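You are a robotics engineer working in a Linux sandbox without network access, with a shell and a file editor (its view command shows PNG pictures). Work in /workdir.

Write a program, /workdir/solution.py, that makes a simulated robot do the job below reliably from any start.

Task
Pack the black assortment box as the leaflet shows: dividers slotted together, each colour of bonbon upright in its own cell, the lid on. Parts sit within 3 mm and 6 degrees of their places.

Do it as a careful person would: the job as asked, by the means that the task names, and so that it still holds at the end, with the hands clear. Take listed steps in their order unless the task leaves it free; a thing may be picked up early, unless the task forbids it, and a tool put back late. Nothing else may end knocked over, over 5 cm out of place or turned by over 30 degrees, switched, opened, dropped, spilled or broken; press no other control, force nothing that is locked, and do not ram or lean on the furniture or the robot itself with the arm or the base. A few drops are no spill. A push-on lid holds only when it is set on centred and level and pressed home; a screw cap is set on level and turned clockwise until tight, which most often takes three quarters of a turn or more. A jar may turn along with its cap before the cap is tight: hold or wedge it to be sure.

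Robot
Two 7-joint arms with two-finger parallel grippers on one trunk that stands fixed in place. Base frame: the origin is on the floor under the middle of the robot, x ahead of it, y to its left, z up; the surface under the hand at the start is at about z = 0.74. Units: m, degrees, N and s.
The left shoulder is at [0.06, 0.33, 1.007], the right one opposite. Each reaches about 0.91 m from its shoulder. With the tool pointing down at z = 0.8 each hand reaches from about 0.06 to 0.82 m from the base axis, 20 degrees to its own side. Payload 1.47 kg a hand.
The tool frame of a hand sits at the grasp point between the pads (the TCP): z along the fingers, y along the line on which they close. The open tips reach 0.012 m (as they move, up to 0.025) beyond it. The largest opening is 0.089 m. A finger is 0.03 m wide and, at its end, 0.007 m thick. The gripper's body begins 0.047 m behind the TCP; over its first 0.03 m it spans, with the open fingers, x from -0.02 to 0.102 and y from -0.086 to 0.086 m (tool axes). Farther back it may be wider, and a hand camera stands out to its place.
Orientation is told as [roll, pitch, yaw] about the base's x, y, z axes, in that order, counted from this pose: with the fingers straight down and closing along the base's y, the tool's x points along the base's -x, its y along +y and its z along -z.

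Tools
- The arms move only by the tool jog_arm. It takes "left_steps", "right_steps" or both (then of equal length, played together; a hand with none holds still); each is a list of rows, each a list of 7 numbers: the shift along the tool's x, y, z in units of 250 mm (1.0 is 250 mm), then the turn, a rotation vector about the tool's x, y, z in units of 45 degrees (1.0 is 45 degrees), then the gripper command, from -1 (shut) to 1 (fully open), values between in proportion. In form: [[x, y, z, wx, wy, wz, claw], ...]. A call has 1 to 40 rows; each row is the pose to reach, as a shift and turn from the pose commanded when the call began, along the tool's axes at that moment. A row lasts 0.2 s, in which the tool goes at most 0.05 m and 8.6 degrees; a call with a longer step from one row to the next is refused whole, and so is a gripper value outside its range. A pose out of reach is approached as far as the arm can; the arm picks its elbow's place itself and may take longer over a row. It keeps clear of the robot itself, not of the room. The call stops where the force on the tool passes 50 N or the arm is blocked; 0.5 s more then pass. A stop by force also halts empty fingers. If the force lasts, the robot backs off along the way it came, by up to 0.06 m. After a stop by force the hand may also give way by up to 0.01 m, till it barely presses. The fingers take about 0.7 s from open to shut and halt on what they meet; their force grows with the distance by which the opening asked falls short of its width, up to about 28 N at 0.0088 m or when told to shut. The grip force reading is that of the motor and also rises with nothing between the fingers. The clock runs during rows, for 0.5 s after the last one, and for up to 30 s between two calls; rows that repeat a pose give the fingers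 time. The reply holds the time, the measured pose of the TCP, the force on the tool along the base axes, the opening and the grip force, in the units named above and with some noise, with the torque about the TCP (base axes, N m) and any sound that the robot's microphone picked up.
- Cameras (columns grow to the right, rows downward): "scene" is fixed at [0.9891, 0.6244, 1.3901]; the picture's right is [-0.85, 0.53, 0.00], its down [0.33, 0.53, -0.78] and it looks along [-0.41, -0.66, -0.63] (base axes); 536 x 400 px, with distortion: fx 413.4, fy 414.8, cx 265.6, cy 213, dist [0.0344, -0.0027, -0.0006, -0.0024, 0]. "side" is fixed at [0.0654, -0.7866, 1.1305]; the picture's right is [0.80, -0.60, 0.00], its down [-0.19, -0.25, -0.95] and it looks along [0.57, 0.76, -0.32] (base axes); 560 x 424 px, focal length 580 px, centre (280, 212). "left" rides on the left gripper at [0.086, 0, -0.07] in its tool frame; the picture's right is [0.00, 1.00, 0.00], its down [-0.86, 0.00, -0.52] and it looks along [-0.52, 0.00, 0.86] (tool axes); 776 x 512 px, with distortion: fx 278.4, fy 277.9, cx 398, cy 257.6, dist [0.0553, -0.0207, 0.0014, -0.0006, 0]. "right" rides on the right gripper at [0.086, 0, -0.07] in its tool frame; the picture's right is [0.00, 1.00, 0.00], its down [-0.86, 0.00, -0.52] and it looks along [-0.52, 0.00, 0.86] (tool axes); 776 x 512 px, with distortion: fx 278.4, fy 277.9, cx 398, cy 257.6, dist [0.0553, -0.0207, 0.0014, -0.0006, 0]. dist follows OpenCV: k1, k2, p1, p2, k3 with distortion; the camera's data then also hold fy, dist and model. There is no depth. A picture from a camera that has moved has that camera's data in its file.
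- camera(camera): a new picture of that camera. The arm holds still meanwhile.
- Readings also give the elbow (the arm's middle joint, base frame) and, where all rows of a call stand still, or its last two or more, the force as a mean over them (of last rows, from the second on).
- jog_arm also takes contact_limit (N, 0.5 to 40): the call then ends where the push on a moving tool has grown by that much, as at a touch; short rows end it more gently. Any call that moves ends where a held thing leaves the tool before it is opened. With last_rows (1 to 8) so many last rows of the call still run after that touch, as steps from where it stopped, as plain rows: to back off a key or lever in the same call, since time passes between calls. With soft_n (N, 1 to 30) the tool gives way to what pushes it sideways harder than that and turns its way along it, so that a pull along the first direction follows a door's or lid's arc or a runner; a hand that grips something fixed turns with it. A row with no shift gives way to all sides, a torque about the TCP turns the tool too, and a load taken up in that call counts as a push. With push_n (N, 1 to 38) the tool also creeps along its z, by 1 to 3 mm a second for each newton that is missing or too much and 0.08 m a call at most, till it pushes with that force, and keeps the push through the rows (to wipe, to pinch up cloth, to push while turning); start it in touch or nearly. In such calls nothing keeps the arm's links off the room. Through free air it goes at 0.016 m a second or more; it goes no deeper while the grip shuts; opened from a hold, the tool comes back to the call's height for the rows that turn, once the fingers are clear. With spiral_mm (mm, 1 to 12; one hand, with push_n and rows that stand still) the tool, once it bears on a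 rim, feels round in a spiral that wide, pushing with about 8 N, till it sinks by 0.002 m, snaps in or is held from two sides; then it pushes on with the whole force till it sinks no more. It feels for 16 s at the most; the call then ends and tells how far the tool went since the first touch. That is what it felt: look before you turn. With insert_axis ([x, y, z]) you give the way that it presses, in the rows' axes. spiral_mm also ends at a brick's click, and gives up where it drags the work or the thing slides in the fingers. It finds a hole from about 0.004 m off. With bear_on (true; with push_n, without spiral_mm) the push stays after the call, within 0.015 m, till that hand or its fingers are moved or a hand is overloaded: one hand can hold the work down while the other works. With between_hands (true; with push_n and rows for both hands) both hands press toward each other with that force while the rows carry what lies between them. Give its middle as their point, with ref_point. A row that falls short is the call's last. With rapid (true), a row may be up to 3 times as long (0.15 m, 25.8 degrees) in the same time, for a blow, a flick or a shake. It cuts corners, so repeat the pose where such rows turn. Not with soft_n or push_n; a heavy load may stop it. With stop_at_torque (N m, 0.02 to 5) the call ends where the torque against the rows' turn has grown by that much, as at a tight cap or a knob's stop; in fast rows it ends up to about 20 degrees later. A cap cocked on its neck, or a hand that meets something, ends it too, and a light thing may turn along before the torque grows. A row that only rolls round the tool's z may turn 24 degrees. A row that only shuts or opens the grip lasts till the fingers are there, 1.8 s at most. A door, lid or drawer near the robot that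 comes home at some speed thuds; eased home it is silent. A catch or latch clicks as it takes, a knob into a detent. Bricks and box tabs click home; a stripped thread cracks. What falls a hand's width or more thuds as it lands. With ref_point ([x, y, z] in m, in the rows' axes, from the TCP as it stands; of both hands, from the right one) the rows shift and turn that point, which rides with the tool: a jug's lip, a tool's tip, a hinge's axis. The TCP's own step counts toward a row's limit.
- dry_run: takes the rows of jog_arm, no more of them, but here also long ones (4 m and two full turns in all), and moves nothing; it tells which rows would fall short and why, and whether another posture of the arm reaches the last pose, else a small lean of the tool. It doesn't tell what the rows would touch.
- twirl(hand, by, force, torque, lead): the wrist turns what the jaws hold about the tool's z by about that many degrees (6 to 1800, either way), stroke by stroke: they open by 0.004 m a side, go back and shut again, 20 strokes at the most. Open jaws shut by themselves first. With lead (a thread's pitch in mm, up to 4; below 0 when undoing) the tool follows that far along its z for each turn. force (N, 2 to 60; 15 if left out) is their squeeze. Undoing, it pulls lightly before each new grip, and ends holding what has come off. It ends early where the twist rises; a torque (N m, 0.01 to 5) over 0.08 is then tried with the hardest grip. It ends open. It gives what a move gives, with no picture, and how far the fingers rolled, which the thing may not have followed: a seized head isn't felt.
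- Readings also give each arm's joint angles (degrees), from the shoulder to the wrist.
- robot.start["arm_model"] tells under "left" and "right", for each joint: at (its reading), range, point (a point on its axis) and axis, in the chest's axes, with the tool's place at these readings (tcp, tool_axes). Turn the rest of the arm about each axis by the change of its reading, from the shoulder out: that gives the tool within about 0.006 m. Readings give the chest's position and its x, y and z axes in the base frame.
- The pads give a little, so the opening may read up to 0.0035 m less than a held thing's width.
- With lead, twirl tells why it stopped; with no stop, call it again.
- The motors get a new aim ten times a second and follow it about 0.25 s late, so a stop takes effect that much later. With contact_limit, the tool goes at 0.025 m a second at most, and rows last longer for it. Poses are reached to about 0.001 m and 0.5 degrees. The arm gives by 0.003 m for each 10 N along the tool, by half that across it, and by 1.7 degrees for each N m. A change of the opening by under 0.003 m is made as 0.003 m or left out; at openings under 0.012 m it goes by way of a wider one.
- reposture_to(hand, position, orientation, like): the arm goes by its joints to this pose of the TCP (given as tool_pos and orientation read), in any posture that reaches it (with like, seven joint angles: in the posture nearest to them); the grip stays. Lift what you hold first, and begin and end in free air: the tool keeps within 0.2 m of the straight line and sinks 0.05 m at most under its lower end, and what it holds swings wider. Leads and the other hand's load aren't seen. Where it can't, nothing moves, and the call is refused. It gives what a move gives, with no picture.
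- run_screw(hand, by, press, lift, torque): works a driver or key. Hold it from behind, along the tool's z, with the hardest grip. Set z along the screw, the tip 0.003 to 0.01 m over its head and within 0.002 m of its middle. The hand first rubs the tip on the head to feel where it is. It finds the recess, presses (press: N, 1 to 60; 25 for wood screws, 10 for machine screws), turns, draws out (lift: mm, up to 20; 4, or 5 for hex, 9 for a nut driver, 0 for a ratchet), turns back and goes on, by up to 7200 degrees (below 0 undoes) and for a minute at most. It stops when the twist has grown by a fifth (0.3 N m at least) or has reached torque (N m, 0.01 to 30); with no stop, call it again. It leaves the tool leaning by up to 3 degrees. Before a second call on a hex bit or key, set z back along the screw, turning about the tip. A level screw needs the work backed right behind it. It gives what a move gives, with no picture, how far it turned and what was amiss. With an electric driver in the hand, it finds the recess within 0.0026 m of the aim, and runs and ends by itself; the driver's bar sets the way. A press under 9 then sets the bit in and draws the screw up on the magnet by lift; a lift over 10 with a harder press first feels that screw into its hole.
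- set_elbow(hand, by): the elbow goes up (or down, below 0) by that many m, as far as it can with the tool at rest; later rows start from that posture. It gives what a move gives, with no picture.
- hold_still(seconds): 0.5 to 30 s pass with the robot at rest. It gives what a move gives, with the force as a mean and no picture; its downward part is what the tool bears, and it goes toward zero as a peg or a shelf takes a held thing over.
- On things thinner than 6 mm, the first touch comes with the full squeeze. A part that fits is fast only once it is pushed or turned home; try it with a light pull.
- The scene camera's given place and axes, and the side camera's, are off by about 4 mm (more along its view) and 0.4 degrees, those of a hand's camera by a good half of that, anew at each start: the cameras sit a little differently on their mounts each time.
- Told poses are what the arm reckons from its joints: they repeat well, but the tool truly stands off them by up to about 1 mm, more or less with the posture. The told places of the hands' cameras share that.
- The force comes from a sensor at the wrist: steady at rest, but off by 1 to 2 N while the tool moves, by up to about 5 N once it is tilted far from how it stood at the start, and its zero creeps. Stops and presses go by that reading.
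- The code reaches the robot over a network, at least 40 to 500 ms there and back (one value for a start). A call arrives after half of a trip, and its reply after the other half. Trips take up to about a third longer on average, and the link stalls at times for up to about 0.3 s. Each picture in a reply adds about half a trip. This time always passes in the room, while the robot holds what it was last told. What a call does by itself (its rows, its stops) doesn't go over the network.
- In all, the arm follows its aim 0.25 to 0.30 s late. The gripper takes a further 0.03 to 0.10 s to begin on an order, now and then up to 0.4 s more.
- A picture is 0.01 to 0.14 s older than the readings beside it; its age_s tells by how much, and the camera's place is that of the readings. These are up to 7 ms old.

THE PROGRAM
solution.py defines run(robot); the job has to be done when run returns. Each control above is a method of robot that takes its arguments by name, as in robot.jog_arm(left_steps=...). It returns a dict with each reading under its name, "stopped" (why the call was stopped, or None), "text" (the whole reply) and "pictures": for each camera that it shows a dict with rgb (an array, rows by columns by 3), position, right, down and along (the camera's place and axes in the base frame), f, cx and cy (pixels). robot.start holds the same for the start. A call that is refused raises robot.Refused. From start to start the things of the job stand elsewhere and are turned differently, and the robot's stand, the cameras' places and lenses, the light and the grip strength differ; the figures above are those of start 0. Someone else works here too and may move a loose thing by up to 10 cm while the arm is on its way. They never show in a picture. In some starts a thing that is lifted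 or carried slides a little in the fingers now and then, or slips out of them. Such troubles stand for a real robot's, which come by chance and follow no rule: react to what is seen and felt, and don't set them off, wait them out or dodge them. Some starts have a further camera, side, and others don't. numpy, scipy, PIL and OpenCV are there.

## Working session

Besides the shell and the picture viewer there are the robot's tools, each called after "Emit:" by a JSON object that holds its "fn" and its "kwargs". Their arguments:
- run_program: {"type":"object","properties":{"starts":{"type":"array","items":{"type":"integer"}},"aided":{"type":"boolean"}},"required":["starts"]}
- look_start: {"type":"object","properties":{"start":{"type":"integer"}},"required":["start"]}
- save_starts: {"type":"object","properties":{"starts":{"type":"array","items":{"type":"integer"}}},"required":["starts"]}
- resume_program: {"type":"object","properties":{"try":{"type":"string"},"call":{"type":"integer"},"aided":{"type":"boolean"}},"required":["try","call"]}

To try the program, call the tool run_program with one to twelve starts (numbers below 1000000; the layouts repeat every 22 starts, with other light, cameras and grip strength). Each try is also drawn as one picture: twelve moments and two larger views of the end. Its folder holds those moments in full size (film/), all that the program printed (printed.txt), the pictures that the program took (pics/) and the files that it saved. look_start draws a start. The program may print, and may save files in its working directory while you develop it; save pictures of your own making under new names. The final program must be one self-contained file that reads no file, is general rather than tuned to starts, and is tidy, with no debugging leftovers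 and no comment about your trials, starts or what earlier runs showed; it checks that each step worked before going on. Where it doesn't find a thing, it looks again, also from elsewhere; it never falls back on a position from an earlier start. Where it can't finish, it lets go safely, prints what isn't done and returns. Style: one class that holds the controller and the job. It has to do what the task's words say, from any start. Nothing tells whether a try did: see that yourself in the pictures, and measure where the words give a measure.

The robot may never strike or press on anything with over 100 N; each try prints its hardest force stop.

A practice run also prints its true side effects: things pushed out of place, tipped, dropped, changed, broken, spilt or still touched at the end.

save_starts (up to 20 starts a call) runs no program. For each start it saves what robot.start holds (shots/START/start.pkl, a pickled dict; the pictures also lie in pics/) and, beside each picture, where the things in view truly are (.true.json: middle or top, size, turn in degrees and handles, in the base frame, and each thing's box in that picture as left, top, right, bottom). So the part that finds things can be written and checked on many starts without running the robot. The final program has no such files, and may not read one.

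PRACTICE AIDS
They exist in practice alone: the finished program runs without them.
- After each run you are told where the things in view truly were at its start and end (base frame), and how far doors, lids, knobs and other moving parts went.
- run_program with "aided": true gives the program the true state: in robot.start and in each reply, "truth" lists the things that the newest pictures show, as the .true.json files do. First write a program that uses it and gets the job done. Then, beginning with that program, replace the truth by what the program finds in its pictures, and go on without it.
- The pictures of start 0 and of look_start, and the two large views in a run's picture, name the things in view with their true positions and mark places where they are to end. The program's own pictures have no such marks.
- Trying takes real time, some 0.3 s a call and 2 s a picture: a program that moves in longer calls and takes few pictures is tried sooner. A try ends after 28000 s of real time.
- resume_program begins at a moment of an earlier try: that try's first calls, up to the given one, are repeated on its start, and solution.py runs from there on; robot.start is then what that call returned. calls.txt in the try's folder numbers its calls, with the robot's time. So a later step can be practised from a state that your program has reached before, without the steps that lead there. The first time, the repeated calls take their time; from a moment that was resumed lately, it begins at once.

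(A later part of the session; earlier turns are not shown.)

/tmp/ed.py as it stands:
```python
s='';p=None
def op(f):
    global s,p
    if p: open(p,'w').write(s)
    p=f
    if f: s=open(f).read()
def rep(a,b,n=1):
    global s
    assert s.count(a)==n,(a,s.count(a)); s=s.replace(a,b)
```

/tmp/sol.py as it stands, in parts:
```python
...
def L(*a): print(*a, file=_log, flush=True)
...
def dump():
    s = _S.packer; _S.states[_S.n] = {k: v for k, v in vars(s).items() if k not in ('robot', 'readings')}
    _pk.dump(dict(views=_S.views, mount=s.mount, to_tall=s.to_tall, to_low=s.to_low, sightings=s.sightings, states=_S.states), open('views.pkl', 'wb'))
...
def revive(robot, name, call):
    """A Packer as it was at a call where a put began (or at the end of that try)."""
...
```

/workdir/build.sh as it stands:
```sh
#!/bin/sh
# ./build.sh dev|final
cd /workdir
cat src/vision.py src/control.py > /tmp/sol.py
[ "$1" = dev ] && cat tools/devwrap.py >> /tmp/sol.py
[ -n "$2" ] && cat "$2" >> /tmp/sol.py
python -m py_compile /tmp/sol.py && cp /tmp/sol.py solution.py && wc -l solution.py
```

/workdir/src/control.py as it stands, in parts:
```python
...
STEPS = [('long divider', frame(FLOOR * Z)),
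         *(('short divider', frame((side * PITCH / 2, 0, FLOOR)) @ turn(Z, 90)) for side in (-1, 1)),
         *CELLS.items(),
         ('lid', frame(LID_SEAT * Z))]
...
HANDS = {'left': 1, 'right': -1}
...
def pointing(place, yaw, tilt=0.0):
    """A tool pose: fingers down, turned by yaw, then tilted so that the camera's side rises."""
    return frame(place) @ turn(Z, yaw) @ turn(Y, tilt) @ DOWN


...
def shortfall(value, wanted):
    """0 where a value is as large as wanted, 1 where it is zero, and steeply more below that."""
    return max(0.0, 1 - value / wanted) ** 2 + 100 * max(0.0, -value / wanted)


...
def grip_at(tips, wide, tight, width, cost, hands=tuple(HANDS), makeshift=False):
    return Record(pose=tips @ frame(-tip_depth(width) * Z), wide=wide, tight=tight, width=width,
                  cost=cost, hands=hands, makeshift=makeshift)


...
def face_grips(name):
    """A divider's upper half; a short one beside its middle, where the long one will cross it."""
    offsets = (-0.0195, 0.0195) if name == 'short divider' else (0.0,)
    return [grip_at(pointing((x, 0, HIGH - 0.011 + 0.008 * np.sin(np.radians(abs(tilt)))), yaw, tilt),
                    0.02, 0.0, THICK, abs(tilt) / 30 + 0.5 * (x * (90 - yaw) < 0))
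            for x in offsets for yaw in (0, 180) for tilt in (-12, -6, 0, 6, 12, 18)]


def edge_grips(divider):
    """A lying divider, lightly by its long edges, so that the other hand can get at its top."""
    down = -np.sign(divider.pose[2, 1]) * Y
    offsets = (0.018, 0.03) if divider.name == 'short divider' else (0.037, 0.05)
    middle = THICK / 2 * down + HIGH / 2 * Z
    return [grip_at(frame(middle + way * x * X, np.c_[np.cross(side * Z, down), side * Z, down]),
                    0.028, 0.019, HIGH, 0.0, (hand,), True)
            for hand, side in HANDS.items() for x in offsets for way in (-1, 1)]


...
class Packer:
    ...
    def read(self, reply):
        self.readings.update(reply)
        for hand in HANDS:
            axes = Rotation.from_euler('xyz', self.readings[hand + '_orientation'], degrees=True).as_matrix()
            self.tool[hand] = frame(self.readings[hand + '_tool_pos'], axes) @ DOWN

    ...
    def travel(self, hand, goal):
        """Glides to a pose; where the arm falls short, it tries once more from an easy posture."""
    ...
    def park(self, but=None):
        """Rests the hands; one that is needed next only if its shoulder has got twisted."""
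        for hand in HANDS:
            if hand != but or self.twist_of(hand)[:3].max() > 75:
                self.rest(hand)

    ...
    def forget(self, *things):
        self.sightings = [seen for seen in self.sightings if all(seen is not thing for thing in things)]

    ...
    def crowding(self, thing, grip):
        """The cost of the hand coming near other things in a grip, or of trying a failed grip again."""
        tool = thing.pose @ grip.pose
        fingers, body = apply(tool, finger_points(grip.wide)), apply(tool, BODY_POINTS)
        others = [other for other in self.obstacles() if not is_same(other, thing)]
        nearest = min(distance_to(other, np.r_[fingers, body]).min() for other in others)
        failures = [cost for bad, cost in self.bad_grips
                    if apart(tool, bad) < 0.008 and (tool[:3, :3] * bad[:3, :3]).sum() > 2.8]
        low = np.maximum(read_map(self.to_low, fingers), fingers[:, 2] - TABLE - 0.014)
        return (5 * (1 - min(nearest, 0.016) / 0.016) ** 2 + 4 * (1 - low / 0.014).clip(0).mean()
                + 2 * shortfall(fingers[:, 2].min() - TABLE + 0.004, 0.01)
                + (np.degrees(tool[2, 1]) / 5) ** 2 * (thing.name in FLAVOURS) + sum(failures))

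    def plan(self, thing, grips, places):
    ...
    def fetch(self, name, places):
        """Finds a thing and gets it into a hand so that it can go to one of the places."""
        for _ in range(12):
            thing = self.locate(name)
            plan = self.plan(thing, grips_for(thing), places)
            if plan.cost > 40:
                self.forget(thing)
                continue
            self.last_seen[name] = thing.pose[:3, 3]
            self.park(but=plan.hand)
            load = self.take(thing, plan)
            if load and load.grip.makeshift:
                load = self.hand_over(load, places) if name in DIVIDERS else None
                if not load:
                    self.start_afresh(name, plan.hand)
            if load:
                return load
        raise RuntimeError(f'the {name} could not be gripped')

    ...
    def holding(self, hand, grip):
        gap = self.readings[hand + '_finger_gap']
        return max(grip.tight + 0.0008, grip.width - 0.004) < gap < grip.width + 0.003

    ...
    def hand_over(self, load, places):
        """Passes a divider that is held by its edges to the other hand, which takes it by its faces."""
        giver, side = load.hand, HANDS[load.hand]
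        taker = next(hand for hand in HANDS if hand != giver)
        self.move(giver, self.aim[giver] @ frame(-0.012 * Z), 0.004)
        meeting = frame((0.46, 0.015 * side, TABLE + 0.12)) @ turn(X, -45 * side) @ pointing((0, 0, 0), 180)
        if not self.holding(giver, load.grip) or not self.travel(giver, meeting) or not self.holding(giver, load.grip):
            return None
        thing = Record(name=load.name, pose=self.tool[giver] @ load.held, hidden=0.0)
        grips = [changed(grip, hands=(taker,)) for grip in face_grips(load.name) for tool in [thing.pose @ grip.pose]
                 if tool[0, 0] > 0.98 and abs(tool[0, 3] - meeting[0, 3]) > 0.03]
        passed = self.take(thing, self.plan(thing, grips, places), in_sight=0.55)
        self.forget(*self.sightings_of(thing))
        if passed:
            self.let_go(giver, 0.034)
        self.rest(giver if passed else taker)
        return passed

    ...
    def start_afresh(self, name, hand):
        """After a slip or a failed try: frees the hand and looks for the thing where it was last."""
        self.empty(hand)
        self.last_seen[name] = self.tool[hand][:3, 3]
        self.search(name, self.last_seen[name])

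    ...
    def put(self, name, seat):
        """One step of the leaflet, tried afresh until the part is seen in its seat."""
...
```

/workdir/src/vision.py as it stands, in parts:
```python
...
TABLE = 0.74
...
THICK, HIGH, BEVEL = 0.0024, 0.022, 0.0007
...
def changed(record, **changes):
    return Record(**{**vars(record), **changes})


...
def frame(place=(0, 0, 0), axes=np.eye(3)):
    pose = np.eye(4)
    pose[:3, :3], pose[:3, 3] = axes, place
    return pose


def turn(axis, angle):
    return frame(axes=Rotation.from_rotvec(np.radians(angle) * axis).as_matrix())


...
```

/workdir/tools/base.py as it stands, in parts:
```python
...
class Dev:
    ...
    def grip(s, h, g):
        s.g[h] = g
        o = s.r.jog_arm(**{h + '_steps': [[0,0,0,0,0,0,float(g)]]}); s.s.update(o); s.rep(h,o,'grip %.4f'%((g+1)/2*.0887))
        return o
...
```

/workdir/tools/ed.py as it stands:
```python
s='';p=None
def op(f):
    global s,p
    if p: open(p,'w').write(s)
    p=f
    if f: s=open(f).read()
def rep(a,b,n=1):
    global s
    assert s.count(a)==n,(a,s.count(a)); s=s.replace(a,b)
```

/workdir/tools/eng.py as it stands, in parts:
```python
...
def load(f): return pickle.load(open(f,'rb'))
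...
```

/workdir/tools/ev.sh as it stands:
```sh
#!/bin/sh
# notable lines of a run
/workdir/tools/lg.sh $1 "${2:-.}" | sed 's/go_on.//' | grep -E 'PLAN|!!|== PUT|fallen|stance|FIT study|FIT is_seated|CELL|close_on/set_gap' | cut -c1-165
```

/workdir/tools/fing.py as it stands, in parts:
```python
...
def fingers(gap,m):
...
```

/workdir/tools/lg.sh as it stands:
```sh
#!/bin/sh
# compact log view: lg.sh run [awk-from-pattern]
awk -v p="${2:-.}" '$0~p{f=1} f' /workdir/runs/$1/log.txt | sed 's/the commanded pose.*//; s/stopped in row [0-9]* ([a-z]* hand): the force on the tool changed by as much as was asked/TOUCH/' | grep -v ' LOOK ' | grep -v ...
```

View /tmp/o.png

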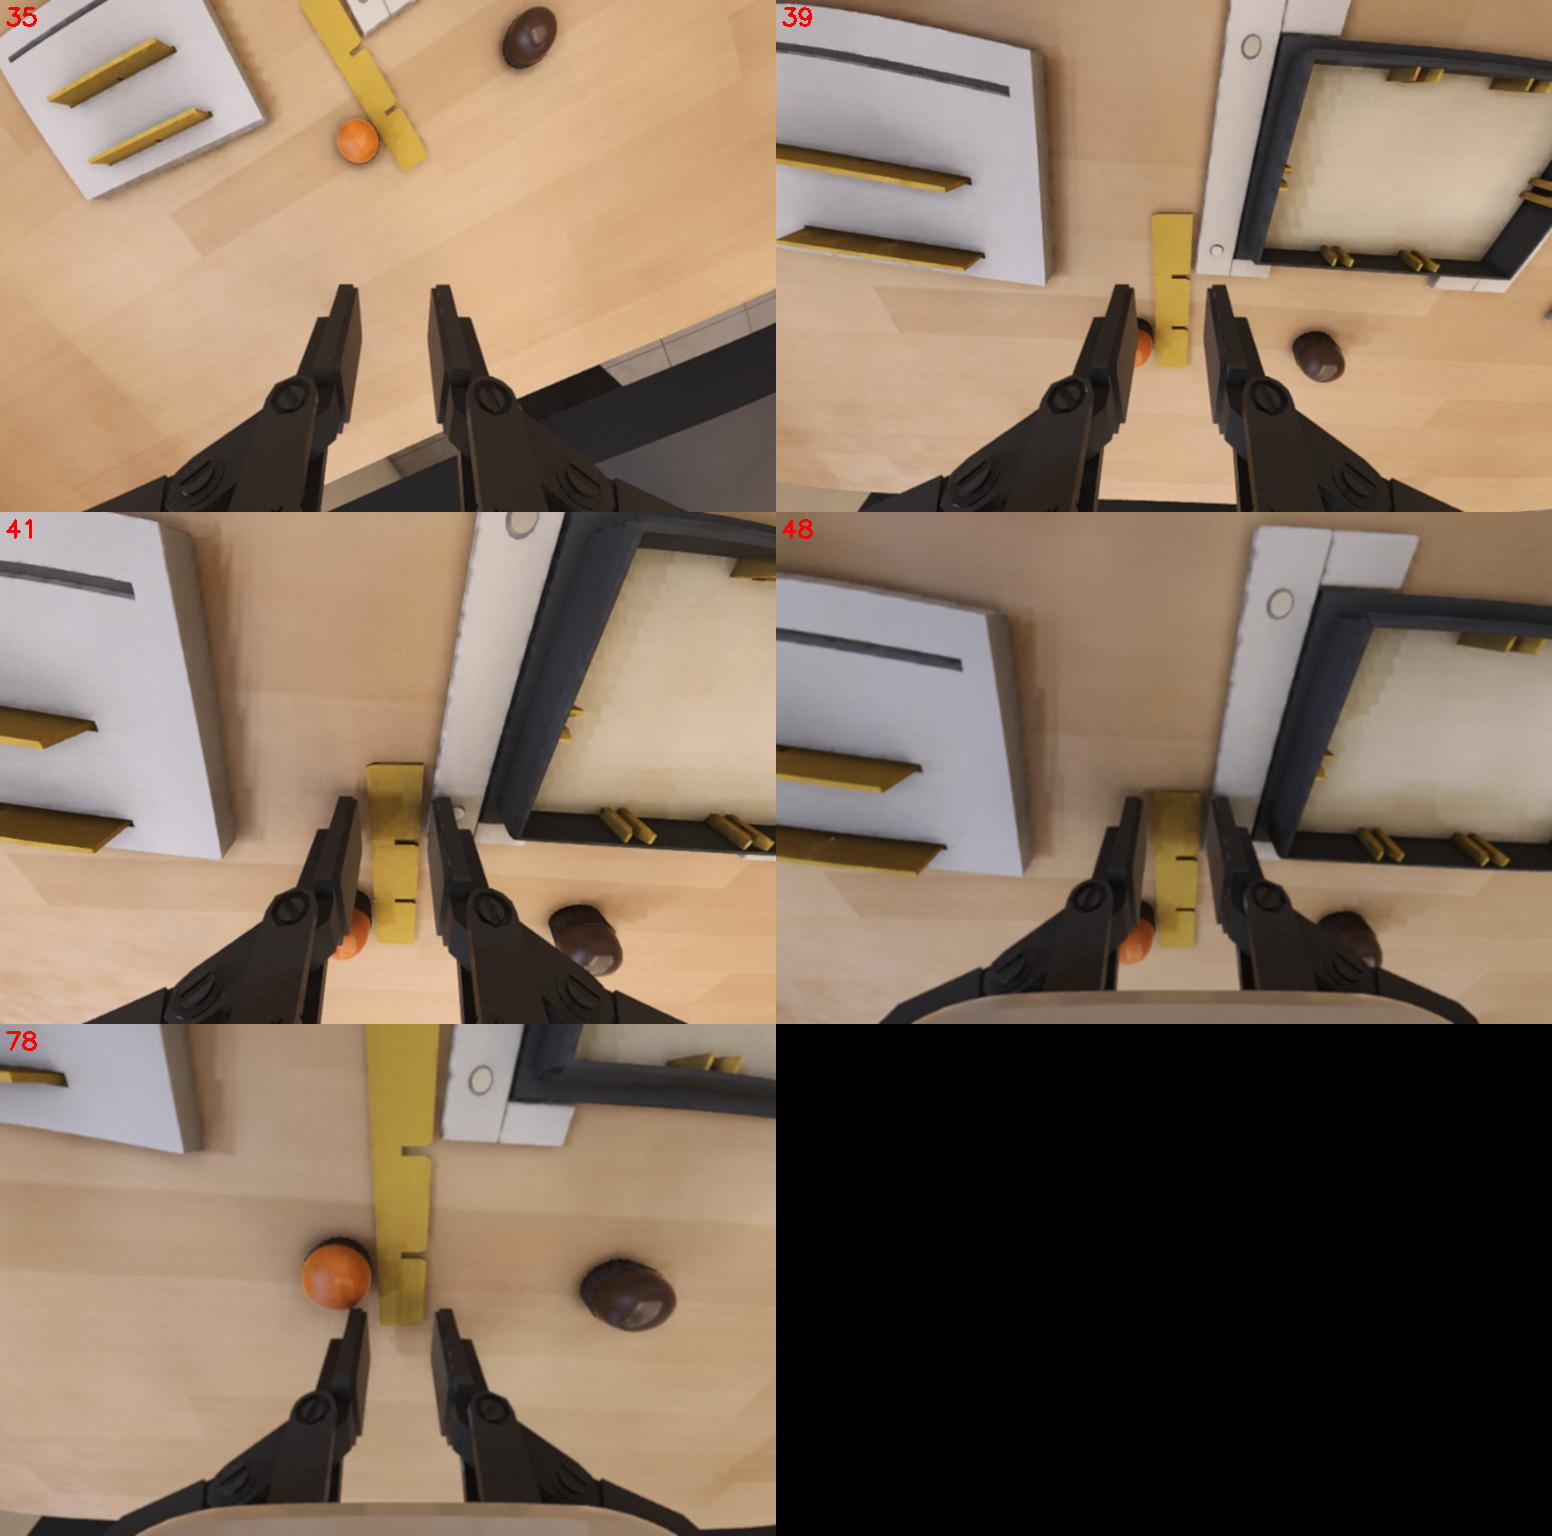

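```bash
cd /workdir; python - <<'E'
exec(open('tools/ed.py').read())
op('src/control.py')
rep("""    \"\"\"A lying divider, lightly by its long edges, so that the other hand can get at its top.\"\"\"
""","""    \"\"\"A lying divider, lightly by its long edges: near an end for handing it over, or else just to move it.\"\"\"
""")
rep("""    offsets = (0.018, 0.03) if divider.name == 'short divider' else (0.037, 0.05)
    middle = THICK / 2 * down + HIGH / 2 * Z
    return [grip_at(frame(middle + way * x * X, np.c_[np.cross(side * Z, down), side * Z, down]),
                    0.028, 0.019, HIGH, 0.0, (hand,), True)
            for hand, side in HANDS.items() for x in offsets for way in (-1, 1)]
""","""    costs = {0.018: 0, 0.03: 0, 0: 1} if divider.name == 'short divider' else {0.037: 0, 0.05: 0, 0.018: 1, 0: 1}
    middle = THICK / 2 * down + HIGH / 2 * Z
    return [grip_at(frame(middle + way * x * X, np.c_[np.cross(side * Z, down), side * Z, down]),
                    0.028, 0.019, HIGH, cost, (hand,), True)
            for hand, side in HANDS.items() for x, cost in costs.items() for way in (-1, 1)]
""")
rep("""        meeting = frame((0.46, 0.015 * side, TABLE + 0.12)) @ turn(X, -45 * side) @ pointing((0, 0, 0), 180)
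        if not self.holding(giver, load.grip) or not self.travel(giver, meeting) or not self.holding(giver, load.grip):
            return None
        thing = Record(name=load.name, pose=self.tool[giver] @ load.held, hidden=0.0)
        grips = [changed(grip, hands=(taker,)) for grip in face_grips(load.name) for tool in [thing.pose @ grip.pose]
                 if tool[0, 0] > 0.98 and abs(tool[0, 3] - meeting[0, 3]) > 0.03]
""","""        meeting = frame((0.46, 0.015 * side, TABLE + 0.12)) @ turn(X, -45 * side) @ pointing((0, 0, 0), 180)
        grips = [changed(grip, hands=(taker,)) for grip in face_grips(load.name)
                 for tool in [meeting @ load.held @ grip.pose]
                 if tool[0, 0] > 0.98 and abs(tool[0, 3] - meeting[0, 3]) > 0.03]
        if not (grips and self.holding(giver, load.grip) and self.travel(giver, meeting)
                and self.holding(giver, load.grip)):
            return None
        thing = Record(name=load.name, pose=self.tool[giver] @ load.held, hidden=0.0)
""")
rep("for _ in range(12):\n            thing = self.locate","for _ in range(20):\n            thing = self.locate")
rep("""                + 2 * shortfall(fingers[:, 2].min() - TABLE + 0.004, 0.01)
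""","""                + 2 * shortfall(fingers[:, 2].min() - TABLE + 0.004, 0.01)
                + 2 * ((low == 0) & (fingers[:, 2] < TABLE + 0.003)).any()
""")
op(None)
E
grep -n 'def crowding' -A18 src/control.py; grep -n 'PUT long' runs/042_start81/log.txt; cat > /tmp/x.py <<'E'
def run(robot):
    try:
        s = revive(robot, '042_start81', 10)
        s.forget(*[t for t in s.sightings if t.name == 'long divider'])
        s.start_afresh('long divider', 'left')
        s.put(*STEPS[0]); s.park()
    except Exception: L('!!', _tb.format_exc()); print(_tb.format_exc()[-300:])
    dump()
E
./build.sh dev /tmp/x.py
```

```text
456:    def crowding(self, thing, grip):
457-        """The cost of the hand coming near other things in a grip, or of trying a failed grip again."""
458-        tool = thing.pose @ grip.pose
459-        fingers, body = apply(tool, finger_points(grip.wide)), apply(tool, BODY_POINTS)
460-        others = [other for other in self.obstacles() if not is_same(other, thing)]
461-        nearest = min(distance_to(other, np.r_[fingers, body]).min() for other in others)
462-        failures = [cost for bad, cost in self.bad_grips
463-                    if apart(tool, bad) < 0.008 and (tool[:3, :3] * bad[:3, :3]).sum() > 2.8]
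464-        low = np.maximum(read_map(self.to_low, fingers), fingers[:, 2] - TABLE - 0.014)
465-        return (5 * (1 - min(nearest, 0.016) / 0.016) ** 2 + 4 * (1 - low / 0.014).clip(0).mean()
466-                + 2 * shortfall(fingers[:, 2].min() - TABLE + 0.004, 0.01)
467-                + 2 * ((low == 0) & (fingers[:, 2] < TABLE + 0.003)).any()
468-                + (np.degrees(tool[2, 1]) / 5) ** 2 * (thing.name in FLAVOURS) + sum(failures))
469-
470-    def plan(self, thing, grips, places):
471-        """The cheapest hand, grip and place in the box for a thing."""
472-        plans = [Record(name=thing.name, hand=hand, grip=grip, cost=cost + self.strain(hand, thing.pose @ grip.pose))
473-                 for grip in grips for cost in [grip.cost + self.crowding(thing, grip)] for hand in grip.hands]
474-        best = None
13:== PUT long divider at call 9
1576 solution.py
```

Emit:
{"fn": "resume_program", "kwargs": {"try": "042_start81", "call": 33, "aided": true}}

```text
start 81: the program ran to its end; ended at 59 s after 3 calls; force stops 0; side effects: none; picture: runs/043_start81/film.png
truly, at the start (base frame, m): long divider middle [0.685, 0.196, 0.755], turned -97.0 degrees; short divider middle [0.606, 0.206, 0.755], turned -97.0 degrees; short divider middle [0.645, 0.201, 0.755], turned -97.0 degrees; lemon bonbon middle [0.545, -0.326, 0.753], turned -24.0 degrees; espresso bonbon middle [0.534, -0.038, 0.753], turned 66.0 degrees; cherry bonbon middle [0.639, -0.184, 0.761], turned 98.0 degrees; apricot bonbon middle [0.537, 0.088, 0.753], turned -147.0 degrees; coconut bonbon middle [0.743, -0.147, 0.753], turned 119.0 degrees; lime bonbon middle [0.738, -0.242, 0.753], turned -64.0 degrees; clear gift lid middle [0.863, 0.163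, 0.766], turned -101.0 degrees; divider holder middle [0.645, 0.201, 0.746], turned -97.0 degrees; rose bonbon middle [0.602, -0.258, 0.761], turned -90.0 degrees; assortment box middle [0.653, -0.04, 0.751], turned -90.0 degrees; marble slab middle [0.633, -0.285, 0.744], turned -90.0 degrees; blueberry bonbon middle [0.664, -0.312, 0.761], turned -90.0 degrees
truly, at the end (base frame, m): long divider middle [0.566, 0.063, 0.741], turned 4.0 degrees; short divider middle [0.605, 0.206, 0.755], turned -97.0 degrees; short divider middle [0.645, 0.201, 0.755], turned -97.0 degrees; lemon bonbon middle [0.545, -0.326, 0.753], turned -24.0 degrees; espresso bonbon middle [0.534, -0.038, 0.753], turned 66.0 degrees; cherry bonbon middle [0.639, -0.184, 0.761], turned 98.0 degrees; apricot bonbon middle [0.537, 0.088, 0.753], turned -147.0 degrees; coconut bonbon middle [0.743, -0.147, 0.753], turned 119.0 degrees; lime bonbon middle [0.738, -0.242, 0.753], turned -64.0 degrees; clear gift lid middle [0.863, 0.163, 0.766], turned -101.0 degrees; divider holder middle [0.645, 0.201, 0.746], turned -97.0 degrees; assortment box middle [0.653, -0.04, 0.751], turned -90.0 degrees; rose bonbon middle [0.602, -0.258, 0.761], turned -90.0 degrees; marble slab middle [0.633, -0.285, 0.744], turned -90.0 degrees; blueberry bonbon middle [0.664, -0.312, 0.761], turned -90.0 degrees
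un
    s = revive(robot, '042_start81', 10)
  File "solution.py", line 1555, in revive
    if 'states' in D: vars(s).update({k: v for k, v in D['states'][call].items() if k not in ('aim', 'tool', 'gap', 'loads')})
                                                       ~~~~~~~~~~~^^^^^^
KeyError: 10
```

```bash
cd /workdir; r=$(ls runs | tail -1); echo $r; tools/ev.sh $r | grep -v 'FIT study' | sed 's/long divider/LD/'
```

```text
043_start81
!! Traceback (most recent call last):
```

```bash
cd /workdir; sed -i "s/'042_start81', 10/'042_start81', 9/" /tmp/x.py; ./build.sh dev /tmp/x.py
```

```text
1576 solution.py
```

Emit:
{"fn": "resume_program", "kwargs": {"try": "042_start81", "call": 33, "aided": true}}

```text
start 81: the program ran to its end; ended at 317 s after 145 calls; force stops 0; side effects: none; picture: runs/044_start81/film.png
truly, at the start (base frame, m): long divider middle [0.685, 0.196, 0.755], turned -97.0 degrees; short divider middle [0.606, 0.206, 0.755], turned -97.0 degrees; short divider middle [0.645, 0.201, 0.755], turned -97.0 degrees; lemon bonbon middle [0.545, -0.326, 0.753], turned -24.0 degrees; espresso bonbon middle [0.534, -0.038, 0.753], turned 66.0 degrees; cherry bonbon middle [0.639, -0.184, 0.761], turned 98.0 degrees; apricot bonbon middle [0.537, 0.088, 0.753], turned -147.0 degrees; coconut bonbon middle [0.743, -0.147, 0.753], turned 119.0 degrees; lime bonbon middle [0.738, -0.242, 0.753], turned -64.0 degrees; clear gift lid middle [0.863, 0.163, 0.766], turned -101.0 degrees; divider holder middle [0.645, 0.201, 0.746], turned -97.0 degrees; rose bonbon middle [0.602, -0.258, 0.761], turned -90.0 degrees; assortment box middle [0.653, -0.04, 0.751], turned -90.0 degrees; marble slab middle [0.633, -0.285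, 0.744], turned -90.0 degrees; blueberry bonbon middle [0.664, -0.312, 0.761], turned -90.0 degrees
truly, at the end (base frame, m): long divider middle [0.567, 0.058, 0.741], turned 9.0 degrees; short divider middle [0.605, 0.206, 0.755], turned -97.0 degrees; short divider middle [0.645, 0.201, 0.755], turned -97.0 degrees; lemon bonbon middle [0.545, -0.326, 0.753], turned -24.0 degrees; espresso bonbon middle [0.534, -0.038, 0.753], turned 66.0 degrees; cherry bonbon middle [0.639, -0.184, 0.761], turned 98.0 degrees; apricot bonbon middle [0.535, 0.094, 0.753], turned -147.0 degrees; coconut bonbon middle [0.743, -0.147, 0.753], turned 119.0 degrees; lime bonbon middle [0.738, -0.242, 0.753], turned -64.0 degrees; clear gift lid middle [0.863, 0.163, 0.766], turned -101.0 degrees; assortment box middle [0.653, -0.04, 0.751], turned -90.0 degrees; divider holder middle [0.645, 0.201, 0.746], turned -97.0 degrees; rose bonbon middle [0.602, -0.258, 0.761], turned -90.0 degrees; marble slab middle [0.633, -0.285, 0.744], turned -90.0 degrees; blueberry bonbon middle [0.664, -0.312, 0.761], turned -90.0 degrees; leaflet middle [0.886, -0.184, 0.873], turned -88.0 degrees
e 1538, in traced
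    r = f(s, *a, **k)
  File "solution.py", line 1436, in put
    load = self.fetch(name, [seat @ turn(Z, yaw) for yaw in yaws])
  File "solution.py", line 1145, in fetch
    raise RuntimeError(f'the {name} could not be gripped')
RuntimeError: the long divider could not be gripped
```

```bash
cd /workdir; r=$(ls runs | tail -1); echo $r; tools/ev.sh $r | grep -v 'FIT study' | sed 's/long divider/LD/'
```

```text
044_start81
   !! start_afresh LD left
   !! search LD
   FIT fallen LD [564.5 73.1 741.3] y3.7 l90.0 d[0.0 0.0 0.0][0.0 0.0 0.0] 0.81/107 TRUE [566 63 741] y4 t90
== PUT LD at call 7
   PLAN LD [565 73 741] lean 90 left yaw -176 tilt 0 cost 3.73 crowd 3.90 room 0.093 twist 29 spare 0.112
   !! take failed LD
   PLAN LD [565 52 740] lean 90 right yaw -176 tilt 0 cost 4.04 crowd 4.12 room 0.105 twist -33 spare 0.056
   !! take failed LD
   PLAN LD [565 52 740] lean 90 right yaw -176 tilt 0 cost 7.74 crowd 7.81 room 0.093 twist -32 spare 0.045
   !! take failed LD
   PLAN LD [563 74 740] lean 90 left yaw -177 tilt 0 cost 7.70 crowd 7.89 room 0.105 twist 30 spare 0.124
   !! take failed LD
   PLAN LD [563 74 740] lean 90 left yaw -177 tilt 0 cost 7.75 crowd 6.96 room 0.125 twist 30 spare 0.140
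   !! take failed LD
   PLAN LD [564 74 741] lean 90 left yaw -176 tilt 0 cost 4.68 crowd 4.87 room 0.105 twist 30 spare 0.124
   !! take failed LD
   PLAN LD [565 52 741] lean 90 left yaw 4 tilt -0 cost 5.15 crowd 4.09 room 0.166 twist -150 spare 0.124
   !! take failed LD
   PLAN LD [565 52 741] lean 90 right yaw -176 tilt 0 cost 8.58 crowd 7.71 room 0.144 twist -34 spare 0.087
   !! take failed LD
   PLAN LD [564 74 741] lean 90 left yaw -177 tilt 0 cost 5.02 crowd 5.20 room 0.105 twist 30 spare 0.123
   !! take failed LD
   PLAN LD [565 52 741] lean 90 left yaw 4 tilt -1 cost 5.41 crowd 4.35 room 0.166 twist -150 spare 0.125
   !! take failed LD
   PLAN LD [565 52 741] lean 90 right yaw -176 tilt 1 cost 7.31 crowd 6.44 room 0.144 twist -34 spare 0.088
74 !! REPOSTURE left [23.7, -32.9, -39.0, 138.0, -21.3, 70.0, -3.0] None
   !! take failed LD
   PLAN LD [564 74 741] lean 90 left yaw -176 tilt 0 cost 5.51 crowd 5.69 room 0.105 twist 30 spare 0.123
   !! take failed LD
   PLAN LD [564 74 741] lean 90 left yaw -176 tilt 0 cost 7.50 crowd 6.73 room 0.140 twist 31 spare 0.155
94 t224 take/close_on/set_gap l [565.8 63.6 767.4] e[1.0 1.2 2.3]0.3 F[-0.3 1.5 1.5] g19.2/0.2 q[45 -20 21] !! stopped in row 1 (left hand): the held thing left the 
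   !! take failed LD
   PLAN LD [565 52 741] lean 90 right yaw -176 tilt 1 cost 9.06 crowd 9.24 room 0.180 twist -36 spare 0.118
   !! take failed LD
   PLAN LD [565 70 741] lean 90 left yaw -175 tilt 0 cost 6.10 crowd 6.28 room 0.105 twist 31 spare 0.121
   !! take failed LD
   PLAN LD [567 49 741] lean 90 left yaw 5 tilt -1 cost 6.05 crowd 5.06 room 0.162 twist -149 spare 0.122
   !! take failed LD
   PLAN LD [567 49 741] lean 90 right yaw -175 tilt 1 cost 8.36 crowd 8.54 room 0.175 twist -35 spare 0.119
   !! take failed LD
   PLAN LD [567 49 741] lean 90 right yaw -175 tilt 1 cost 7.85 crowd 8.03 room 0.175 twist -35 spare 0.119
   !! take failed LD
   PLAN LD [565 71 741] lean 90 left yaw -175 tilt 0 cost 6.45 crowd 6.64 room 0.105 twist 31 spare 0.121
   !! take failed LD
   PLAN LD [565 71 741] lean 90 left yaw -175 tilt 0 cost 7.19 crowd 7.42 room 0.187 twist 36 spare 0.194
143 t314 take/close_on/set_gap l [518.1 55.1 767.5] e[0.7 -0.2 2.4]0.3 F[0.1 0.9 0.6] g18.3/0.1 q[19 13 43] !! stopped in row 1 (left hand): the held thing left the 
   !! take failed LD
!! Traceback (most recent call last):
```

```bash
cd /workdir && ls && wc -l src/*.py && ls runs | tail -20
```

```text
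build.sh
pics
runs
shots
solution.py
src
start0
tools
view
  825 src/control.py
  641 src/vision.py
 1466 total
036_start92
037_start44
038_start44
039_start51
040_start52
041_start54
042_start100
042_start101
042_start102
042_start103
042_start104
042_start105
042_start106
042_start107
042_start108
042_start109
042_start110
042_start81
043_start81
044_start81
```

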